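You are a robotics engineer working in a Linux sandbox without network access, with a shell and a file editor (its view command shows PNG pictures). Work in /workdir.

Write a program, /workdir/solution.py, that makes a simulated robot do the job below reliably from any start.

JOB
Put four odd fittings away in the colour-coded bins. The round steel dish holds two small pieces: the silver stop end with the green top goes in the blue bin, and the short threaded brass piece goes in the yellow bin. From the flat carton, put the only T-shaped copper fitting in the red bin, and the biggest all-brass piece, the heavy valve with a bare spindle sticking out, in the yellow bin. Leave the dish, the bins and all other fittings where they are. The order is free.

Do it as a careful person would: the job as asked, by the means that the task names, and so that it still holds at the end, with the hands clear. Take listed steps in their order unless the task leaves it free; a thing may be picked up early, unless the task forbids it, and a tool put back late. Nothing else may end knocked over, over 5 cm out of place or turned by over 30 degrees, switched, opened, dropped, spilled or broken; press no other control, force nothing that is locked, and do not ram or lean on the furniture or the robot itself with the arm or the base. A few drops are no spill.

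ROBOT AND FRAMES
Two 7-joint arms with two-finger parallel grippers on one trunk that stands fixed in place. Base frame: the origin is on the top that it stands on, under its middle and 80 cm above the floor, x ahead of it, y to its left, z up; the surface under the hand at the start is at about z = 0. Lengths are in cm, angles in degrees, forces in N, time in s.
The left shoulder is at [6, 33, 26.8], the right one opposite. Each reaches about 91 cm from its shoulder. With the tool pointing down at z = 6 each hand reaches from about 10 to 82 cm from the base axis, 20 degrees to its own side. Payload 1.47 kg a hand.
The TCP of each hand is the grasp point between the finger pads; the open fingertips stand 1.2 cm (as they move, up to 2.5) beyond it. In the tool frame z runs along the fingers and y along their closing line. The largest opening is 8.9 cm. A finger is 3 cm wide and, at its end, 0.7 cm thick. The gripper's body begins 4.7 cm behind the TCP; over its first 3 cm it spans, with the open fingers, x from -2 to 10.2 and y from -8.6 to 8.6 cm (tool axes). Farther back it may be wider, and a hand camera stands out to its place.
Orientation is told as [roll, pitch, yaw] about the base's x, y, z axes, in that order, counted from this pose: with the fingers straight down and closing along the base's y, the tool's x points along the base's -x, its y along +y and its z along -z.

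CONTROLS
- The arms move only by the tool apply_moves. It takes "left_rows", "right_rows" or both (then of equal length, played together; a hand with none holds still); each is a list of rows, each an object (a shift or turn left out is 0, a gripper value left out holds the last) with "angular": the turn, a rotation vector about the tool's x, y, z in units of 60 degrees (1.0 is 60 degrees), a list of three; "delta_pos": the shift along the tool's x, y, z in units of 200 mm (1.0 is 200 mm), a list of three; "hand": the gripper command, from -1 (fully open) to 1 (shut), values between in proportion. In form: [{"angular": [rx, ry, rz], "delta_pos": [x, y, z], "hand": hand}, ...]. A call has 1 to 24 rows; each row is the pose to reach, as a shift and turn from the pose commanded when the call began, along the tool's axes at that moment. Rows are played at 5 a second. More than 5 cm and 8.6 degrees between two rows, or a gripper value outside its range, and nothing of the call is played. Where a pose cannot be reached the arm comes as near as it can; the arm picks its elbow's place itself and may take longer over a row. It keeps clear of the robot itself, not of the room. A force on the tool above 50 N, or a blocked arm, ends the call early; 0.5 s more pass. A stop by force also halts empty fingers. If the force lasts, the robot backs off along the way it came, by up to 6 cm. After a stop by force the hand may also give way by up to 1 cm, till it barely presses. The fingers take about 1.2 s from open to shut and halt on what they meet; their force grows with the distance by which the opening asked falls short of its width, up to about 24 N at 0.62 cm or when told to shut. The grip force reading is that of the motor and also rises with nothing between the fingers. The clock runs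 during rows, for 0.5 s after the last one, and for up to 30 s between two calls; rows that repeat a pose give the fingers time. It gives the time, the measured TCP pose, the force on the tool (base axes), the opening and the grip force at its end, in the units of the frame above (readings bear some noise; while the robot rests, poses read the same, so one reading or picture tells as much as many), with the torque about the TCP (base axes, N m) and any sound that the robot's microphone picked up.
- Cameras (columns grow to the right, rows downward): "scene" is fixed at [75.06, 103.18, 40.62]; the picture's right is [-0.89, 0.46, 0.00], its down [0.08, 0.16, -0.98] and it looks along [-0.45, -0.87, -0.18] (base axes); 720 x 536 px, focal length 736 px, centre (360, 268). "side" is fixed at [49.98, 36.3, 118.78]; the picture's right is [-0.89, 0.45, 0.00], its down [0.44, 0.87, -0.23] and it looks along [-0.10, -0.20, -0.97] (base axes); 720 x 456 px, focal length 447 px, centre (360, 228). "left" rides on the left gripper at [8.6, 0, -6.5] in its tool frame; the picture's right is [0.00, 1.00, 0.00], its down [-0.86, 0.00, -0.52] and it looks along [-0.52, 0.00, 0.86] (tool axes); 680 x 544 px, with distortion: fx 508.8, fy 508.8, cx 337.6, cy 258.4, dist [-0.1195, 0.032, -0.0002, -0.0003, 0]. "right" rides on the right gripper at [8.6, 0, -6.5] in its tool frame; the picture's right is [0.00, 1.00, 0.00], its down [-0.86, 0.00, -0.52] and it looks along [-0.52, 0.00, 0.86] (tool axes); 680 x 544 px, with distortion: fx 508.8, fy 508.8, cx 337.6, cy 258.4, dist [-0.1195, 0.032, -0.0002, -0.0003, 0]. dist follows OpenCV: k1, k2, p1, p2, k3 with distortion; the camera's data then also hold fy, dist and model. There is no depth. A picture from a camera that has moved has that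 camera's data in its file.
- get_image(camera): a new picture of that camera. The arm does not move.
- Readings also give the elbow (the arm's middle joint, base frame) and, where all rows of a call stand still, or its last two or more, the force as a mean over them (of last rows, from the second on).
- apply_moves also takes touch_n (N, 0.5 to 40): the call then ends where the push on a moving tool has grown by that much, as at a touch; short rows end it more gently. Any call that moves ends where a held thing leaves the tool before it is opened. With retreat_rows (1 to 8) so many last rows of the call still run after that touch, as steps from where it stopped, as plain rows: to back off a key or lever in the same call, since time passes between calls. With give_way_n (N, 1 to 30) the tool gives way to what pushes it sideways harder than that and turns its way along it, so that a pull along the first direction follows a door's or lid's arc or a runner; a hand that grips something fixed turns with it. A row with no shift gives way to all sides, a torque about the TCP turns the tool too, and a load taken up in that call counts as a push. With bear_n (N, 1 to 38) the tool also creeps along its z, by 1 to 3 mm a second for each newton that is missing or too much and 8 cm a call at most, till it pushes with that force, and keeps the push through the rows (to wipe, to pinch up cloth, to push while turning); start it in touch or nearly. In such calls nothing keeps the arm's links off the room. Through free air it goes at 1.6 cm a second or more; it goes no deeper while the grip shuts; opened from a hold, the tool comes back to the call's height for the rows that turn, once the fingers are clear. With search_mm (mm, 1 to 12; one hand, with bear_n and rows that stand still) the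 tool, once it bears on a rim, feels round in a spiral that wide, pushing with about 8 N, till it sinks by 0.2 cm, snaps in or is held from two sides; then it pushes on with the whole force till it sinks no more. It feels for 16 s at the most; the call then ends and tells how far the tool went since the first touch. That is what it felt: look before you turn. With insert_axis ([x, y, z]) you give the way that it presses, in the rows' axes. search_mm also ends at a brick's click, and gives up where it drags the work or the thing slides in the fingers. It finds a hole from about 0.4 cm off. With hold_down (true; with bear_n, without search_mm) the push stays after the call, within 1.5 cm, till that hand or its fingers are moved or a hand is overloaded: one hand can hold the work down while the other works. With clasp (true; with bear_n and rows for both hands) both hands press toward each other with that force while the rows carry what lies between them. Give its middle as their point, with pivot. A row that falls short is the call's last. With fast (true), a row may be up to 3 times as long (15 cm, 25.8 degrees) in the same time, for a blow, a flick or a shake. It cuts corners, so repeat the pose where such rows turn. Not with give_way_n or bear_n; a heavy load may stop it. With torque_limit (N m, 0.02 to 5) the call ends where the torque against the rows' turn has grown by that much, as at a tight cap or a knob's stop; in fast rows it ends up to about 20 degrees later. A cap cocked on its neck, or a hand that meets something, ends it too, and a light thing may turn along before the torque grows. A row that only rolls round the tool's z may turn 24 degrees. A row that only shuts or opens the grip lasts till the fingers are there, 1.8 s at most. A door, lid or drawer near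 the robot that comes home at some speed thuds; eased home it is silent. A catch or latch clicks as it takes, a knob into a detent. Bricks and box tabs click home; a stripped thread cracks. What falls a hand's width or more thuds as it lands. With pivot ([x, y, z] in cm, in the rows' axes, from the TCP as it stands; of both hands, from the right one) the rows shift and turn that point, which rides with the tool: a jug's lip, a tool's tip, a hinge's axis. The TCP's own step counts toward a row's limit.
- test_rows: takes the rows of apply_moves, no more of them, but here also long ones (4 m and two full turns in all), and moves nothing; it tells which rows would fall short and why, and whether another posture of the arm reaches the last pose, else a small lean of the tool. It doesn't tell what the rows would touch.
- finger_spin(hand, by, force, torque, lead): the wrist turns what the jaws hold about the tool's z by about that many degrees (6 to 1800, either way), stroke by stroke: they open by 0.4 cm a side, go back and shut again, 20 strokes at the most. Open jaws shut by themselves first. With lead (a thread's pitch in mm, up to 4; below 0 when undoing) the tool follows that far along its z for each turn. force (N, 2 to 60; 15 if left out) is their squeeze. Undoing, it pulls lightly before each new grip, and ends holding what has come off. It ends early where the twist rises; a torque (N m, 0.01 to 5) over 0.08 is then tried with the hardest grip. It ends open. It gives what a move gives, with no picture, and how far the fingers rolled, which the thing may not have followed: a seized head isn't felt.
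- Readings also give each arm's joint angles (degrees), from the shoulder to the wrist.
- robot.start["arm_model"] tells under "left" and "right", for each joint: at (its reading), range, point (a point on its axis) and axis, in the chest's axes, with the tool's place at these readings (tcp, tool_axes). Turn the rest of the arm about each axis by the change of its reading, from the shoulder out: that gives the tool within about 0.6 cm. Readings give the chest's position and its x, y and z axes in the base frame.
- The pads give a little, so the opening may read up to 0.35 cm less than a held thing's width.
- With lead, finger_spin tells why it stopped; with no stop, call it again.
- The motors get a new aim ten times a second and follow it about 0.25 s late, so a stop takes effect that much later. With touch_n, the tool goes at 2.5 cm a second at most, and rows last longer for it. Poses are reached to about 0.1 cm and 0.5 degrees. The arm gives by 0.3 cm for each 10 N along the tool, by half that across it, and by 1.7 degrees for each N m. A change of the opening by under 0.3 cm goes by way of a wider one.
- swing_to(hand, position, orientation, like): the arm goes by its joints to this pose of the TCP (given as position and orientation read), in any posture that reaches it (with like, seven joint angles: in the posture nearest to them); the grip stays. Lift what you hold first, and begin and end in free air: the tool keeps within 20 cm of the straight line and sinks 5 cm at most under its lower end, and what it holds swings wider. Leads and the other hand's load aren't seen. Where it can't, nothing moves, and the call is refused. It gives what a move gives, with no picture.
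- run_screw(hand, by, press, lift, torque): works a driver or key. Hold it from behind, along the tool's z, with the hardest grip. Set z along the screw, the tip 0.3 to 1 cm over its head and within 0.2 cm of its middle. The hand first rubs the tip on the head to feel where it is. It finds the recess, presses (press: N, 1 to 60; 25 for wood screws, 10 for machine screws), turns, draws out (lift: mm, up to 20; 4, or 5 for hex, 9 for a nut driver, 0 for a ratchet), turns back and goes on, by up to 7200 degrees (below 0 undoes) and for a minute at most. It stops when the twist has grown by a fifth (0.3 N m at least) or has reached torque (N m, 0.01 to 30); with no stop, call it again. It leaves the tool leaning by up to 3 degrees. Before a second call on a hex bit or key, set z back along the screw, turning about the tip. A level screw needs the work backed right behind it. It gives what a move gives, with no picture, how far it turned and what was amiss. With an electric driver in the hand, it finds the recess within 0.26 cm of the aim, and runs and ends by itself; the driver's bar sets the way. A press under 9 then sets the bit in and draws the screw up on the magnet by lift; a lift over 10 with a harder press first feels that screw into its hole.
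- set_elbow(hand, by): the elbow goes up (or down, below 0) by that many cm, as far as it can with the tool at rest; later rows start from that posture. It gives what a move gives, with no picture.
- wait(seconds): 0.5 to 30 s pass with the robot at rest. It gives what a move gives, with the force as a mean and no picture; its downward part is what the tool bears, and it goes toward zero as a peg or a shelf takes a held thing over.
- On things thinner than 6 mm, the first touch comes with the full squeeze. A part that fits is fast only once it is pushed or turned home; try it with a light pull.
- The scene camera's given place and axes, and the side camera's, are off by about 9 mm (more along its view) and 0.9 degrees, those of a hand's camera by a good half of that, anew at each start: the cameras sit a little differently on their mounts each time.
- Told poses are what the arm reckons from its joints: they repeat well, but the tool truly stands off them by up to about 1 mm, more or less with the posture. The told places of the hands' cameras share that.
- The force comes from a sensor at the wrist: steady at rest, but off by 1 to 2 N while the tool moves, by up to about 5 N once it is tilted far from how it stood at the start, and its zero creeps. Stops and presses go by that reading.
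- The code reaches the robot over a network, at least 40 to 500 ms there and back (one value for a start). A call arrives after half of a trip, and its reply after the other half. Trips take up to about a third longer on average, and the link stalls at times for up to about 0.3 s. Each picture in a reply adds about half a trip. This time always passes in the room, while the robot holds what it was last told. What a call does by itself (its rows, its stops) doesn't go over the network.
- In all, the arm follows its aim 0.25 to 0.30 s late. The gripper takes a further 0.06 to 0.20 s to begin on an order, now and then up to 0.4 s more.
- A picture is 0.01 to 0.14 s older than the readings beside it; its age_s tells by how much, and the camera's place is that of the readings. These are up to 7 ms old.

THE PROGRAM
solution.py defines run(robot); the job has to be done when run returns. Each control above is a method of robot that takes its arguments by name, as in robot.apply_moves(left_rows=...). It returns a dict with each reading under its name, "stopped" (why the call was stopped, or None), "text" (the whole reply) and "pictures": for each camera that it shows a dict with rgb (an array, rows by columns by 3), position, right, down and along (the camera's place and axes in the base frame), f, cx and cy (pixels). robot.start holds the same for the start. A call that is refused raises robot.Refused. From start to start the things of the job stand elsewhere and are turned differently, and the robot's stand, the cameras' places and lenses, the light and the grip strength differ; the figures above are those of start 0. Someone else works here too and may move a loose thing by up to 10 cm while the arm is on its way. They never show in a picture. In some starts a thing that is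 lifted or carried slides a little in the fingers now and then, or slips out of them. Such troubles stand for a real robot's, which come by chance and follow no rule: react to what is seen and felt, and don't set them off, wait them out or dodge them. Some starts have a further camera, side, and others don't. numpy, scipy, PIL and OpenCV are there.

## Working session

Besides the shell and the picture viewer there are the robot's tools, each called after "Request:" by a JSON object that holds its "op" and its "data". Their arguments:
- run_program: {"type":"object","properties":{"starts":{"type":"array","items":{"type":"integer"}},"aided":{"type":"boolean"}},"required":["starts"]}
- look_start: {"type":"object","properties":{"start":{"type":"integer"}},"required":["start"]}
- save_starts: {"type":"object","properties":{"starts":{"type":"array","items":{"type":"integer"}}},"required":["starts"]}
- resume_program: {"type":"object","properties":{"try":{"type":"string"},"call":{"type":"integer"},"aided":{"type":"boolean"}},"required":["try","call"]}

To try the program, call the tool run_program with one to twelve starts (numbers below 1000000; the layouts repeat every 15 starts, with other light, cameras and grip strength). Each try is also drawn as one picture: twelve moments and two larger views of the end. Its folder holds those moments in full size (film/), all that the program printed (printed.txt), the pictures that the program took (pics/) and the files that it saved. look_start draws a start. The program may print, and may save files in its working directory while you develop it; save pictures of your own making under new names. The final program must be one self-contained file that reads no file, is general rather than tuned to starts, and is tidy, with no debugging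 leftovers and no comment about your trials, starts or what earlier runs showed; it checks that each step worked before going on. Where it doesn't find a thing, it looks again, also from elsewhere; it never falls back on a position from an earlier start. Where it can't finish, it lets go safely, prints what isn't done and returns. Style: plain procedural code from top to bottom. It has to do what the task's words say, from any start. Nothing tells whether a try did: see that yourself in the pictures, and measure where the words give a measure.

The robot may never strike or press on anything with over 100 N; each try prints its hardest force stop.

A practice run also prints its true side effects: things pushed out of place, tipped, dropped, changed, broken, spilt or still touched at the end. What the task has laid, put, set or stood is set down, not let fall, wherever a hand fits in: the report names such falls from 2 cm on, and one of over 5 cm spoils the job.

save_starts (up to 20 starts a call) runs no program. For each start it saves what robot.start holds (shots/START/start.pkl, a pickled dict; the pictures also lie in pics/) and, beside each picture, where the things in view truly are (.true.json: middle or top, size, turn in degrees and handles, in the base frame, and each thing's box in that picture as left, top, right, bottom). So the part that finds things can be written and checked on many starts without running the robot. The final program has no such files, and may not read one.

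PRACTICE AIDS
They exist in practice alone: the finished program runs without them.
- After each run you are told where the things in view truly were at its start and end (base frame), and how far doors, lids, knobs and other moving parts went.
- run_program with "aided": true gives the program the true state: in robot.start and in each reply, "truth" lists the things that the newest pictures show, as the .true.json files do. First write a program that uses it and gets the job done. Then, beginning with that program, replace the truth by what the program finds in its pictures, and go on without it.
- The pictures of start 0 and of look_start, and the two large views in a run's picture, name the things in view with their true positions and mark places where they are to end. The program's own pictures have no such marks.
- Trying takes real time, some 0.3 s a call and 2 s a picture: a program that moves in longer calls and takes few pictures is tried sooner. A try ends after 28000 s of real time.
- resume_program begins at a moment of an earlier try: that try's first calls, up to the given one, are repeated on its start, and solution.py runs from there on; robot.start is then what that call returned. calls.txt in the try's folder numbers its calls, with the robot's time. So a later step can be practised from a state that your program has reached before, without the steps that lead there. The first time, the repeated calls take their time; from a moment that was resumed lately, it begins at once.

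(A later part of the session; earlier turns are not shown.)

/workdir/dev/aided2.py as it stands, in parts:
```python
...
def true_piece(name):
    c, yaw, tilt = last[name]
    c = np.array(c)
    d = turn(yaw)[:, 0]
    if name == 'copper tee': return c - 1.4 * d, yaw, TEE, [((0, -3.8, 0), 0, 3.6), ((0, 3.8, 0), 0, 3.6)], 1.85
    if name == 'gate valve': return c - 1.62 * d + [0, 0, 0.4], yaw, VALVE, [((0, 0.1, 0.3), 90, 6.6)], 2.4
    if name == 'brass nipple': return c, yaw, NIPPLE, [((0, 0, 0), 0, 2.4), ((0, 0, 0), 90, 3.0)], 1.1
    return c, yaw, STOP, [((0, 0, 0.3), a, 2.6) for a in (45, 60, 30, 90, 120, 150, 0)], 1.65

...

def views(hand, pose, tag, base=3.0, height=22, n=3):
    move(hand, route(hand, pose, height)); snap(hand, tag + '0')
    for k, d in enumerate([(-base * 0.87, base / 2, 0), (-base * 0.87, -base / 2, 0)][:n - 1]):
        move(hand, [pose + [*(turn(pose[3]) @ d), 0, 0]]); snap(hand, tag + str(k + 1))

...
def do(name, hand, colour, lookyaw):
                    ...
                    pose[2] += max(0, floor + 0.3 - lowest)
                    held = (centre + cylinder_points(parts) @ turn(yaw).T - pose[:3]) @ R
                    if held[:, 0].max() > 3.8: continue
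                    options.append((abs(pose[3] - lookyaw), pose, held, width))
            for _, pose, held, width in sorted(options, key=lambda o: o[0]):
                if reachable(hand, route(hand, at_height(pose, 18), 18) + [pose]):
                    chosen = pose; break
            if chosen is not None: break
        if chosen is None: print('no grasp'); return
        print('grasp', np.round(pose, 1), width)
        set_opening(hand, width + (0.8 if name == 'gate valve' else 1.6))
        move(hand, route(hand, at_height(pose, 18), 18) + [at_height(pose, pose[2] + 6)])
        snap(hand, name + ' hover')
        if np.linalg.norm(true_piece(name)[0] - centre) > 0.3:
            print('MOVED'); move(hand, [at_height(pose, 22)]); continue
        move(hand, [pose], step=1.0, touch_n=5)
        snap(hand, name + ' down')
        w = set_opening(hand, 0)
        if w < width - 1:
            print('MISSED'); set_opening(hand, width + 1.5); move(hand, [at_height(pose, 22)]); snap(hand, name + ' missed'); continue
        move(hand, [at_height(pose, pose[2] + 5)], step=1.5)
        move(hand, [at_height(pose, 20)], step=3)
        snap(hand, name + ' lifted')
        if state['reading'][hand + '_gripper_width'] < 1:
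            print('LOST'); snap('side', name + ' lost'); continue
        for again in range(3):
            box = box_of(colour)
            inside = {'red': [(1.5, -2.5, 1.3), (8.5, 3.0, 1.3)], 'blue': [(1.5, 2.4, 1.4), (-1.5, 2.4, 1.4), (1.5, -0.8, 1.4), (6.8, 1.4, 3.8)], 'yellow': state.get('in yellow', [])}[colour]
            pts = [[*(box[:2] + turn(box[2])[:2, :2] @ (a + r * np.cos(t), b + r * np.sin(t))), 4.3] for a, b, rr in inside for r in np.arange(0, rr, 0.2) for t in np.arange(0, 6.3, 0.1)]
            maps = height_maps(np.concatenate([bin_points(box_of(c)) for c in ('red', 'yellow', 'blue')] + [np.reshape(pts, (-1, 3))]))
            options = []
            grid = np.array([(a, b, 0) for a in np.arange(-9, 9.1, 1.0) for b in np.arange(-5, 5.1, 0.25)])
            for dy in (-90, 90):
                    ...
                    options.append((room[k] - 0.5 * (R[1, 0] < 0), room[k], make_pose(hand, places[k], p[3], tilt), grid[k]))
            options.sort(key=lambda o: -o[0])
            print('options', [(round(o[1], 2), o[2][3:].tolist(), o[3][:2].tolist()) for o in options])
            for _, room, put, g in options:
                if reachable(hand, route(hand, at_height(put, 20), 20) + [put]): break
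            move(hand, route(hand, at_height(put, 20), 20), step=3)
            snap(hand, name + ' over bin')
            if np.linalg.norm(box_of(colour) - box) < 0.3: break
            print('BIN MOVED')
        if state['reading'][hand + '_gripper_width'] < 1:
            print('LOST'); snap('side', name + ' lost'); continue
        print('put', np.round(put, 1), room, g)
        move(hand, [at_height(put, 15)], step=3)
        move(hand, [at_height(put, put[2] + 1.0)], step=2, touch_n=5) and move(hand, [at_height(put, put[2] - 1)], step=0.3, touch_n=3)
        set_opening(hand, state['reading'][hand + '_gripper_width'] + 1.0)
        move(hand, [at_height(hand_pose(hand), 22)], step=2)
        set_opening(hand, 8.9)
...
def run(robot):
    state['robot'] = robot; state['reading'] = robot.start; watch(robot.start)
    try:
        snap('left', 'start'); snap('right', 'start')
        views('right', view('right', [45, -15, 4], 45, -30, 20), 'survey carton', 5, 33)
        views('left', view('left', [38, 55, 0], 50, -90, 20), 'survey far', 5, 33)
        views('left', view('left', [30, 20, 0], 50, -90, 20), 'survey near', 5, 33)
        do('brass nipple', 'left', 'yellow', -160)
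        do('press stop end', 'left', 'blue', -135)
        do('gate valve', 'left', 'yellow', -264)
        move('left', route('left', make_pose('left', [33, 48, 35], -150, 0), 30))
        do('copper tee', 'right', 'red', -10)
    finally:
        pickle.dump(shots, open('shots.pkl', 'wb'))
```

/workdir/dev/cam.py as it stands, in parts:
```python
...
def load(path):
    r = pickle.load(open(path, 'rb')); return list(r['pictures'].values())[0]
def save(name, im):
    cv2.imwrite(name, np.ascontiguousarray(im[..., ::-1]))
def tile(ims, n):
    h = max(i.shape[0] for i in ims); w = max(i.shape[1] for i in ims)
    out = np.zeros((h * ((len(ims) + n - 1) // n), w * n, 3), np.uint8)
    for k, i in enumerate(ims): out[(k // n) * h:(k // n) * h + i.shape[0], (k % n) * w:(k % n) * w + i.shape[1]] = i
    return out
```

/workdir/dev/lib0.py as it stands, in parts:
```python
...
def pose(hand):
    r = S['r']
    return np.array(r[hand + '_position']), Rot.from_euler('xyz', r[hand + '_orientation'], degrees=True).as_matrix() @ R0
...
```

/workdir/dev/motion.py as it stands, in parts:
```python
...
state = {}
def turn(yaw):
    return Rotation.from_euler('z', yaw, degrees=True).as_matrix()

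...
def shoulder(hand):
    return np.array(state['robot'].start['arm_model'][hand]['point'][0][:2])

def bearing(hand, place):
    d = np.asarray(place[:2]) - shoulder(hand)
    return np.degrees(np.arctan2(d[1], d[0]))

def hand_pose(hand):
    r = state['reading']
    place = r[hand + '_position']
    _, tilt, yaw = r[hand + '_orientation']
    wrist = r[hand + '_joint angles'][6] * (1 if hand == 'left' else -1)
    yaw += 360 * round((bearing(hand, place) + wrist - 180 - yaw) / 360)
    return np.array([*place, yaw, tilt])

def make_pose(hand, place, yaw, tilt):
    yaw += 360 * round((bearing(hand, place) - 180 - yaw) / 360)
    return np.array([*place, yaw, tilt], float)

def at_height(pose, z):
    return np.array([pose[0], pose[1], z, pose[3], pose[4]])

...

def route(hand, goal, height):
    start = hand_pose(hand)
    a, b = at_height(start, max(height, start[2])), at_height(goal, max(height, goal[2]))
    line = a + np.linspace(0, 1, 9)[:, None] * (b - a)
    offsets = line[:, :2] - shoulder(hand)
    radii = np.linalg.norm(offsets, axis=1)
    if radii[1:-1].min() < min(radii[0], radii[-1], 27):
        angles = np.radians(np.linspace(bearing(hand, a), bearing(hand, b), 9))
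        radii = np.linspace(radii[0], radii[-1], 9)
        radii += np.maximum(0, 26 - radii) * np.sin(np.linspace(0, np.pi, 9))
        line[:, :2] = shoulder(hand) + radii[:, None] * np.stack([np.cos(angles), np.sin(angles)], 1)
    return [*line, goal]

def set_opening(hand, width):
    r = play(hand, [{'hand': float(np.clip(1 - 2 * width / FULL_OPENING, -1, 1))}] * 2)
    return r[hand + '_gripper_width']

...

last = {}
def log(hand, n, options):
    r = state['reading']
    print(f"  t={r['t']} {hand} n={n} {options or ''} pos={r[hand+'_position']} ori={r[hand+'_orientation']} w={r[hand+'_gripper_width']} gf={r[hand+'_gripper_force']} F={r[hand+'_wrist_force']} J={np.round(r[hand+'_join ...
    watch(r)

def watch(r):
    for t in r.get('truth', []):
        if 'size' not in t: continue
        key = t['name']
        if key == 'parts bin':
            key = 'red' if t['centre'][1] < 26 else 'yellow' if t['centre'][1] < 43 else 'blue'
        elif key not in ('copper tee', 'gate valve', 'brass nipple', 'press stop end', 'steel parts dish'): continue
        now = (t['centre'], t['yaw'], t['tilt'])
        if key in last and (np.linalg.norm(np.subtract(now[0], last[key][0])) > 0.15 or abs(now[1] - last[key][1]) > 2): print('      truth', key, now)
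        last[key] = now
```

```bash
cd /workdir; ls runs; for d in runs/007* runs/008*; do echo $d; grep -v '^  t=.*J=\[[^]]*\] *$' $d/printed.txt | grep -v truth | cut -c1-250; done
```

```text
002_start0
003_start0
004_start0
005_start0
006_start4
007_start1
007_start8
runs/007_start1
===== brass nipple
grasp [   9.    11.5    4.6 -180.    20. ] 2.4
options [(np.float64(0.81), [-90.0, 20.0], [-3.0, 3.75]), (np.float64(0.59), [-90.0, 23.0], [-4.0, 3.75]), (np.float64(0.81), [-270.0, 20.0], [-3.0, -3.75]), (np.float64(0.59), [-270.0, 23.0], [-4.0, -3.75])]
put [ 32.   38.2   3.6 -90.   20. ] 0.81 [-3.    3.75  0.  ]
  t=63.9 left n=9 {'touch_n': 3} pos=[31.99, 38.29, 3.49] ori=[0.1, 20.3, -89.9] w=2.52 gf=27.6 F=[-0.3, 0.6, 0.6] J=[73, -49, -80, 164, -80, 71, 149] stopped in row 7 (left hand): the force on the tool changed by as much as was asked; the c
===== press stop end
grasp [   9.1   16.4    4.9 -135.    20. ] 2.6
options [(np.float64(0.8), [-89.0, 20.0], [-4.0, -3.5]), (np.float64(0.6), [-89.0, 23.0], [-4.0, -3.75]), (np.float64(-0.01), [-269.0, 23.0], [-6.0, 4.25]), (np.float64(-0.02), [-269.0, 20.0], [-7.0, 4.5])]
put [ 55.2  63.1   3.8 -89.   20. ] 0.7995811275541465 [-4.  -3.5  0. ]
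  t=113.3 left n=10 {'touch_n': 3} pos=[55.26, 63.08, 4.97] ori=[0.0, 20.2, -89.3] w=2.2 gf=27.7 F=[0.0, -0.1, 1.3] J=[16, 41, -46, 112, 18, 31, 55] stopped in row 3 (left hand): the force on the tool changed by as much as was asked; the c
===== gate valve
grasp [  51.1   -4.3    8.2 -264.    20. ] 6.6
options [(np.float64(0.61), [-270.0, 20.0], [1.0, -3.0]), (np.float64(0.4), [-270.0, 23.0], [0.0, -3.25]), (np.float64(-0.12), [-90.0, 20.0], [-3.0, -0.25]), (np.float64(-0.17), [-90.0, 23.0], [2.0, 0.5])]
put [  36.    31.5    4.2 -270.    20. ] 0.6100000000000001 [ 1. -3.  0.]
  t=166.5 left n=9 {'touch_n': 3} pos=[36.04, 31.49, 3.94] ori=[0.2, 19.8, 89.8] w=6.56 gf=27.3 F=[-0.6, 0.6, 0.2] J=[69, -68, -94, 156, -66, 56, -55] stopped in row 8 (left hand): the force on the tool changed by as much as was asked; the c
===== copper tee
grasp [ 56.2 -15.6   7.7  -6.   20. ] 3.6
options [(np.float64(0.21), [-90.0, 20.0], [-2.0, 4.25]), (np.float64(0.2), [-90.0, 23.0], [-5.0, 3.25]), (np.float64(0.36), [-270.0, 23.0], [-4.0, -4.0]), (np.float64(0.34), [-270.0, 20.0], [-4.0, -4.25])]
put [ 33.   22.2   3.7 -90.   20. ] 0.21000000000000002 [-2.    4.25  0.  ]
  t=216.3 right n=9 {'touch_n': 3} pos=[33.02, 22.28, 3.65] ori=[-0.1, 20.0, -90.1] w=3.76 gf=28.2 F=[-0.1, 0.1, 0.2] J=[60, 34, 4, 110, 22, 20, -47] stopped in row 7 (right hand): the force on the tool changed by as much as was asked; the 
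runs/007_start8
===== brass nipple
grasp [   9.    11.5    4.6 -180.    20. ] 2.4
options [(np.float64(0.81), [-90.0, 20.0], [-3.0, 3.75]), (np.float64(0.59), [-90.0, 23.0], [-4.0, 3.75]), (np.float64(0.81), [-270.0, 20.0], [-3.0, -3.75]), (np.float64(0.59), [-270.0, 23.0], [-4.0, -3.75])]
put [ 32.   38.2   3.6 -90.   20. ] 0.81 [-3.    3.75  0.  ]
  t=52.2 left n=9 {'touch_n': 3} pos=[31.99, 38.29, 3.49] ori=[0.0, 20.1, -90.1] w=2.52 gf=26.1 F=[0.1, 0.1, 1.1] J=[73, -48, -80, 164, -79, 70, 149] stopped in row 7 (left hand): the force on the tool changed by as much as was asked; the c
===== press stop end
grasp [   9.1   16.4    4.9 -135.    20. ] 2.6
options [(np.float64(0.8), [-89.0, 20.0], [-4.0, -3.5]), (np.float64(0.6), [-89.0, 23.0], [-4.0, -3.75]), (np.float64(-0.01), [-269.0, 23.0], [-6.0, 4.25]), (np.float64(-0.02), [-269.0, 20.0], [-7.0, 4.5])]
put [ 21.8  55.7   3.8 -89.   20. ] 0.7995811275541465 [-4.  -3.5  0. ]
  t=95.1 left n=9 {'touch_n': 3} pos=[21.81, 55.69, 4.14] ori=[0.0, 20.0, -89.0] w=2.25 gf=25.7 F=[0.2, -0.1, 0.7] J=[16, -92, -87, 173, -107, 95, 99] stopped in row 6 (left hand): the force on the tool changed by as much as was asked; the c
===== gate valve
  t=112.1 left n=14  pos=[54.93, 23.2, 23.31] ori=[0.1, 20.1, 141.7] w=8.88 gf=0.3 F=[-2.2, 5.1, 0.9] J=[111, -82, -67, 122, -77, 86, 19] stopped in row 9 (left hand): the force on the tool passed its limit at 50 N (the readings
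  t=113.4 left n=10  pos=[54.96, 23.12, 23.37] ori=[0.6, 20.7, 142.0] w=8.93 gf=0.2 F=[-1.9, 5.2, -0.4] J=[111, -83, -67, 122, -77, 85, 19] stopped in row 3 (left hand): the force on the tool passed its limit at 56 N (the readings
  t=114.6 left n=10  pos=[55.14, 23.02, 23.35] ori=[0.8, 21.7, 142.0] w=8.95 gf=1.4 F=[1.5, 3.0, 0.1] J=[111, -84, -67, 123, -78, 85, 19] stopped in row 3 (left hand): the force on the tool passed its limit at 64 N (the readings
grasp [  51.1   -4.3    8.2 -264.    20. ] 6.6
  t=117.4 left n=11  pos=[55.46, 23.02, 23.27] ori=[0.9, 21.8, 141.4] w=8.88 gf=0.9 F=[0.4, -0.3, -0.4] J=[111, -84, -67, 122, -78, 84, 18] stopped in row 3 (left hand): the force on the tool passed its limit at 50 N (the readings
  t=118.6 left n=18 {'touch_n': 5} pos=[55.56, 23.26, 23.25] ori=[0.2, 21.8, 141.4] w=8.25 gf=0.7 F=[0.6, 1.4, 0.6] J=[111, -83, -67, 122, -78, 84, 18] stopped in row 2 (left hand): the force on the tool changed by as much as was asked; the c
MISSED
grasp [  51.1   -4.3    8.2 -264.    20. ] 6.6
options [(np.float64(0.61), [-270.0, 20.0], [1.0, -3.0]), (np.float64(0.4), [-270.0, 23.0], [0.0, -3.25]), (np.float64(-0.12), [-90.0, 20.0], [-3.0, -0.25]), (np.float64(-0.17), [-90.0, 23.0], [2.0, 0.5])]
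put [  36.    31.5    4.2 -270.    20. ] 0.6100000000000001 [ 1. -3.  0.]
  t=158.8 left n=9 {'touch_n': 3} pos=[36.0, 31.54, 4.16] ori=[0.0, 20.1, 90.0] w=6.55 gf=26.2 F=[0.2, 0.0, -0.2] J=[68, -96, -92, 155, -80, 81, -48] stopped in row 7 (left hand): the force on the tool changed by as much as was asked; the c
===== copper tee
grasp [ 56.2 -15.6   7.7  -6.   20. ] 3.6
options [(np.float64(0.21), [-90.0, 20.0], [-2.0, 4.25]), (np.float64(0.2), [-90.0, 23.0], [-5.0, 3.25]), (np.float64(0.36), [-270.0, 23.0], [-4.0, -4.0]), (np.float64(0.34), [-270.0, 20.0], [-4.0, -4.25])]
put [ 33.   22.2   3.7 -90.   20. ] 0.21000000000000002 [-2.    4.25  0.  ]
  t=204.0 right n=9 {'touch_n': 3} pos=[33.06, 22.25, 3.64] ori=[-0.2, 20.1, -89.9] w=3.75 gf=26.0 F=[1.2, 0.4, 0.4] J=[60, 34, 4, 110, 22, 20, -48] stopped in row 7 (right hand): the force on the tool changed by as much as was asked; the 
runs/008*grep: runs/008*/printed.txt: No such file or directory
```

```bash
cd /workdir; awk '/===== press stop/,/===== gate/' runs/007_start1/printed.txt | sed -e 's/ J=.*//' | cut -c1-150 | sed -n 9,34p; cat >> dev/cam.py <<'EOF'
def shots(run):
    S = pickle.load(open(f'/workdir/runs/{run}/shots.pkl', 'rb'))
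    for s in S:
        s['pic']['rgb'] = cv2.imdecode(s['pic'].pop('png'), 1)
    return S
def bytag(S, tag):
    return [s for s in S if s['tag'].startswith(tag)]
EOF
python3 -c "
import sys; sys.path.insert(0,'dev')
from cam import *
S=shots('007_start1')
print([s['tag'] for s in S])
T=['press stop end close0','press stop end hover','press stop end down','press stop end lifted','press stop end over bin','press stop end after0']
save('dev/v.png',tile([bytag(S,t)[0]['pic']['rgb'] for t in T],3))
"
```

```text
  t=91.0 left n=9 {'touch_n': 5} pos=[9.17, 16.4, 4.9] ori=[0.1, 19.8, -134.9] w=4.16 gf=0.0 F=[0.1, 0.0, 0.2]
  t=93.0 left n=2  pos=[9.15, 16.21, 5.14] ori=[0.2, 19.7, -134.9] w=2.24 gf=28.3 F=[-0.4, 0.7, 6.3]
  t=94.9 left n=6  pos=[9.15, 16.51, 9.69] ori=[0.0, 20.0, -135.0] w=2.24 gf=27.5 F=[0.0, 0.1, -0.5]
      truth press stop end ([9.6, 17.1, 7.6], -91.0, 1)
  t=96.8 left n=6  pos=[9.12, 16.5, 19.95] ori=[0.0, 20.0, -135.0] w=2.24 gf=27.6 F=[-0.2, -0.2, -0.8]
      truth press stop end ([9.5, 17.0, 17.9], -91.0, 1)
options [(np.float64(0.8), [-89.0, 20.0], [-4.0, -3.5]), (np.float64(0.6), [-89.0, 23.0], [-4.0, -3.75]), (np.float64(-0.01), [-269.0, 23.0], [-6.0, 4
  t=101.5 left n=16  pos=[45.83, 23.64, 20.06] ori=[-0.3, 20.0, -107.9] w=2.24 gf=28.4 F=[0.2, -0.2, -0.6]
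      truth press stop end ([45.9, 24.2, 18.0], -64.0, 1)
  t=105.4 left n=16  pos=[55.15, 62.99, 19.97] ori=[0.3, 19.7, -88.8] w=2.2 gf=28.2 F=[0.2, 0.1, -0.3]
      truth press stop end ([55.1, 63.2, 17.3], -52.0, 29)
put [ 55.2  63.1   3.8 -89.   20. ] 0.7995811275541465 [-4.  -3.5  0. ]
  t=107.2 left n=4  pos=[55.16, 63.1, 14.98] ori=[0.1, 20.2, -88.8] w=2.2 gf=27.7 F=[-0.1, 0.0, -0.5]
      truth press stop end ([55.1, 63.3, 12.3], -52.0, 29)
  t=112.0 left n=8 {'touch_n': 5} pos=[55.26, 63.08, 4.97] ori=[0.0, 20.3, -89.3] w=2.2 gf=27.8 F=[-0.5, -0.6, 2.2]
      truth press stop end ([55.2, 63.3, 2.3], -53.0, 29)
  t=113.3 left n=10 {'touch_n': 3} pos=[55.26, 63.08, 4.97] ori=[0.0, 20.2, -89.3] w=2.2 gf=27.7 F=[0.0, -0.1, 1.3]
  t=114.9 left n=2  pos=[55.26, 63.08, 4.97] ori=[0.0, 20.2, -89.3] w=3.2 gf=0.0 F=[0.1, 0.3, -0.1]
      truth press stop end ([55.2, 62.3, 2.1], -59.0, 0)
  t=117.8 left n=11  pos=[55.33, 63.14, 22.01] ori=[0.0, 20.2, -89.3] w=3.2 gf=0.1 F=[0.0, 0.0, 0.0]
  t=119.9 left n=2  pos=[55.34, 63.14, 21.98] ori=[0.0, 20.2, -89.3] w=8.88 gf=0.0 F=[-0.2, 0.0, 0.1]
  t=121.4 left n=4  pos=[51.3, 60.14, 25.37] ori=[0.1, 19.7, -88.8] w=8.88 gf=0.3 F=[0.0, 0.3, -0.1]
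  t=123.0 left n=3  pos=[52.76, 62.72, 25.35] ori=[-0.6, 19.8, -89.0] w=8.88 gf=0.1 F=[-0.1, -0.1, 0.1]
  t=124.6 left n=3  pos=[49.71, 62.68, 25.37] ori=[0.3, 20.2, -89.3] w=8.88 gf=0.1 F=[0.3, 0.2, -0.1]
===== gate valve
['start', 'start', 'survey carton0', 'survey carton1', 'survey carton2', 'survey far0', 'survey far1', 'survey far2', 'survey near0', 'survey near1', 'survey near2', 'brass nipple close0', 'brass nipple close1', 'brass nipple close2', 'brass nipple hover', 'brass nipple down', 'brass nipple lifted', 'brass nipple over bin', 'brass nipple after0', 'brass nipple after1', 'brass nipple after2', 'press stop end close0', 'press stop end close1', 'press stop end close2', 'press stop end hover', 'press stop end down', 'press stop end lifted', 'press stop end over bin', 'press stop end after0', 'press stop end after1', 'press stop end after2', 'gate valve close0', 'gate valve close1', 'gate valve close2', 'gate valve hover', 'gate valve down', 'gate valve lifted', 'gate valve over bin', 'gate valve after0', 'gate valve after1', 'gate valve after2', 'copper tee close0', 'copper tee close1', 'copper tee close2', 'copper tee hover', 'copper tee down', 'copper tee lifted', 'copper tee over bin', 'copper tee after0', 'copper tee after1', 'copper tee after2']
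```

View /workdir/dev/v.png

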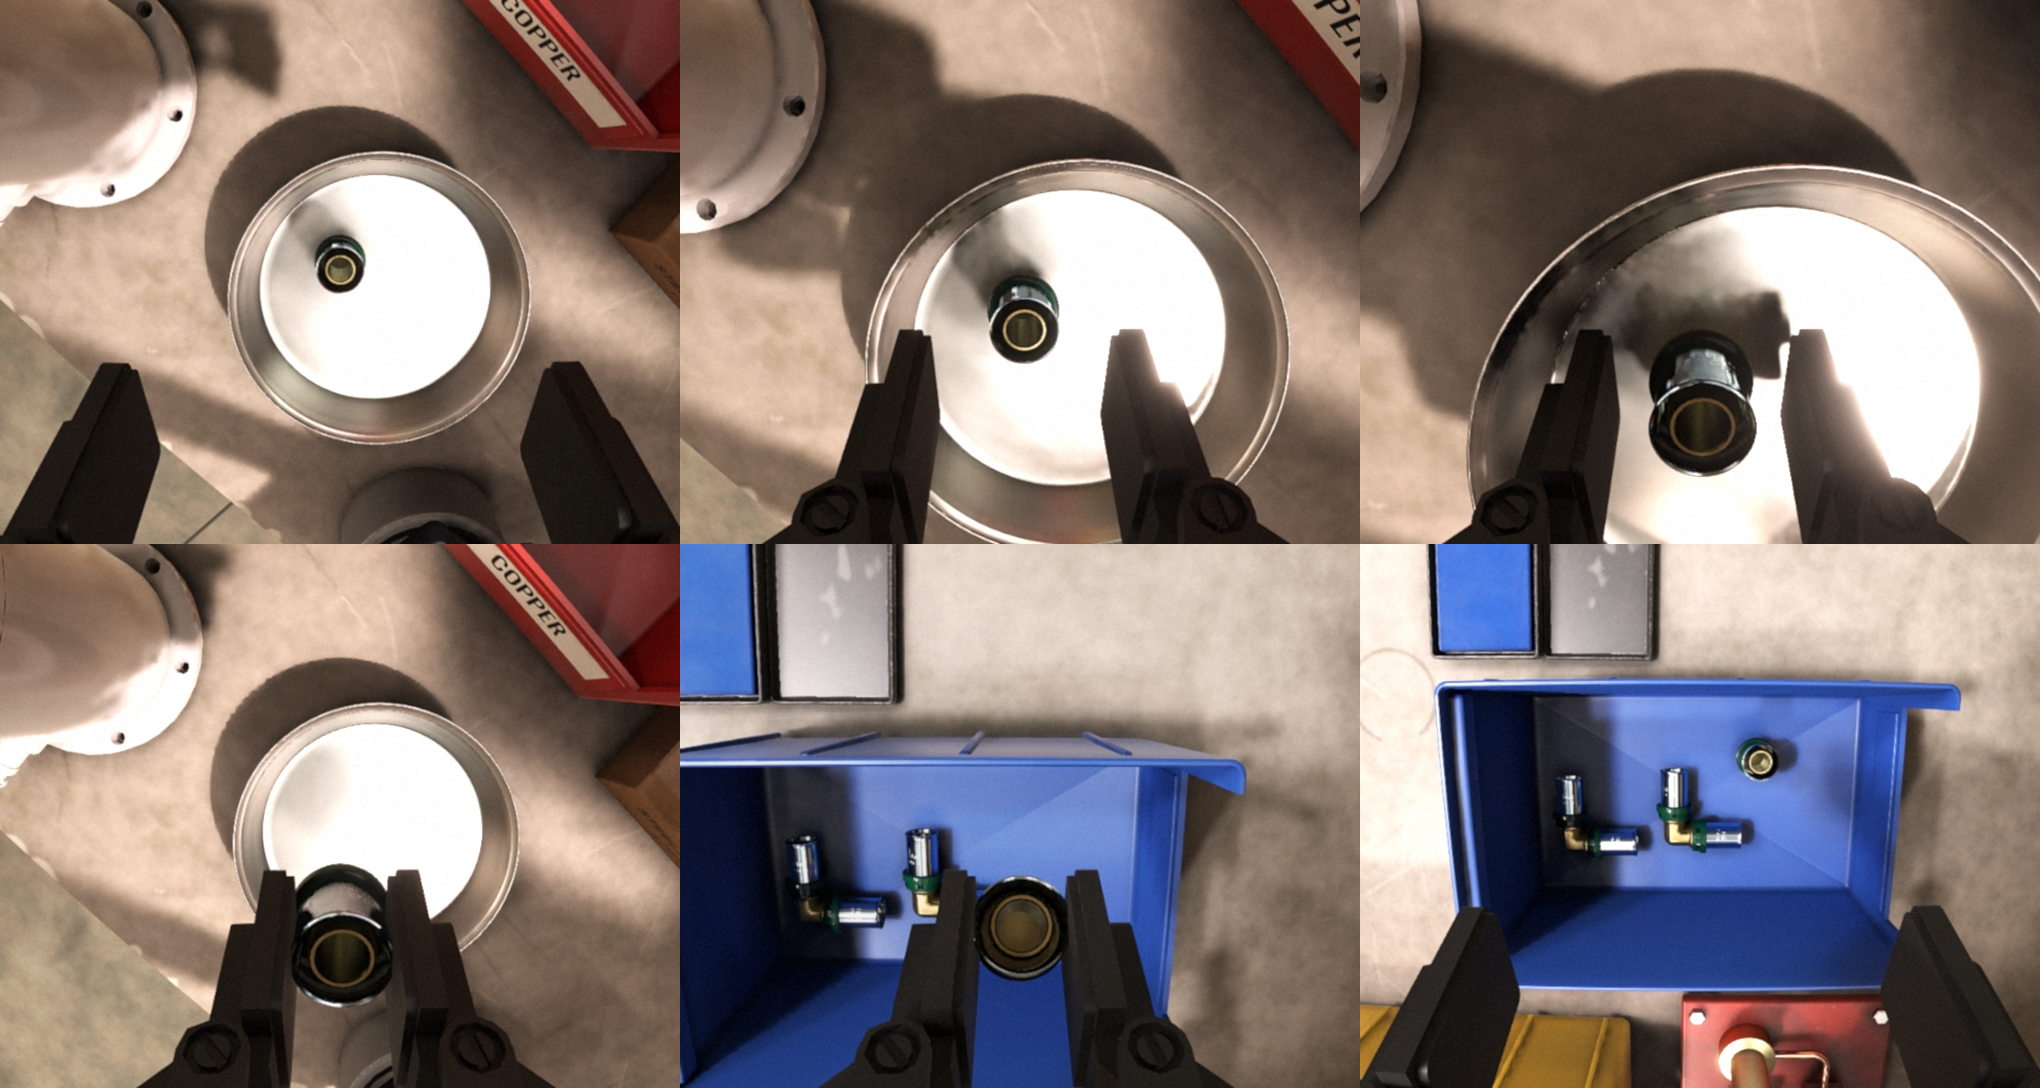

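```bash
cd /workdir; python3 - <<'EOF'
s=open('dev/motion.py').read()
a=s.index('def route('); b=s.index('def set_opening')
s=s[:a]+'''def around_shoulder(hand, a, b, depth=2):
    line = a + np.linspace(0, 1, 21)[:, None] * (b - a)
    radii = np.linalg.norm(line[:, :2] - shoulder(hand), axis=1)
    if depth == 0 or radii.min() > min(radii[0], radii[-1], 26) - 2:
        return [b]
    via = (a + b) / 2
    via[:2] = shoulder(hand) + 26 * turn((bearing(hand, a) + bearing(hand, b)) / 2)[:2, 0]
    return around_shoulder(hand, a, via, depth - 1) + around_shoulder(hand, via, b, depth - 1)

def route(hand, goal, height):
    start = hand_pose(hand)
    a, b = at_height(start, max(height, start[2])), at_height(goal, max(height, goal[2]))
    return [a, *around_shoulder(hand, a, b), goal]

'''+s[b:]
s=s.replace("last = {}\n","last = {}\nsay = print\nLOG = open('log.txt', 'w')\ndef print(*a):\n    say(*a, file=LOG, flush=True)\n")
s=s.replace("elif key not in ('copper tee',","elif key not in ('test clamp', 'copper tee',")
open('dev/motion.py','w').write(s)
s=open('dev/aided2.py').read()
s=s.replace("def views(hand, pose, tag, base=3.0, height=22, n=3):\n","def views(hand, pose, tag, base=3.0, height=22, n=3):\n    if np.linalg.norm(hand_pose(hand)[:2] - pose[:2]) > 12: height = 35\n")
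s=s.replace("[((0, 0, 0.3), a, 2.6) for","[((0, 0, 0.9), a, 2.2) for")
s=s.replace("print('MOVED')","say(name, 'MOVED', centre, true_piece(name)[:2]); print('MOVED')").replace("print('MISSED')","say(name, 'MISSED'); print('MISSED')").replace("print('LOST');","say(name, 'LOST', state['reading']['t']); print('LOST');").replace("print('BIN MOVED')","say(colour, 'BIN MOVED'); print('BIN MOVED')").replace("print('no grasp')","say(name, 'no grasp')")
s=s.replace("make_pose('left', [33, 48, 35], -150, 0), 30))","make_pose('left', [33, 48, 35], -150, 0), 35))")
open('dev/aided2.py','w').write(s)
EOF
cat dev/motion.py dev/aided2.py > solution.py
```

```text
(no output)
```

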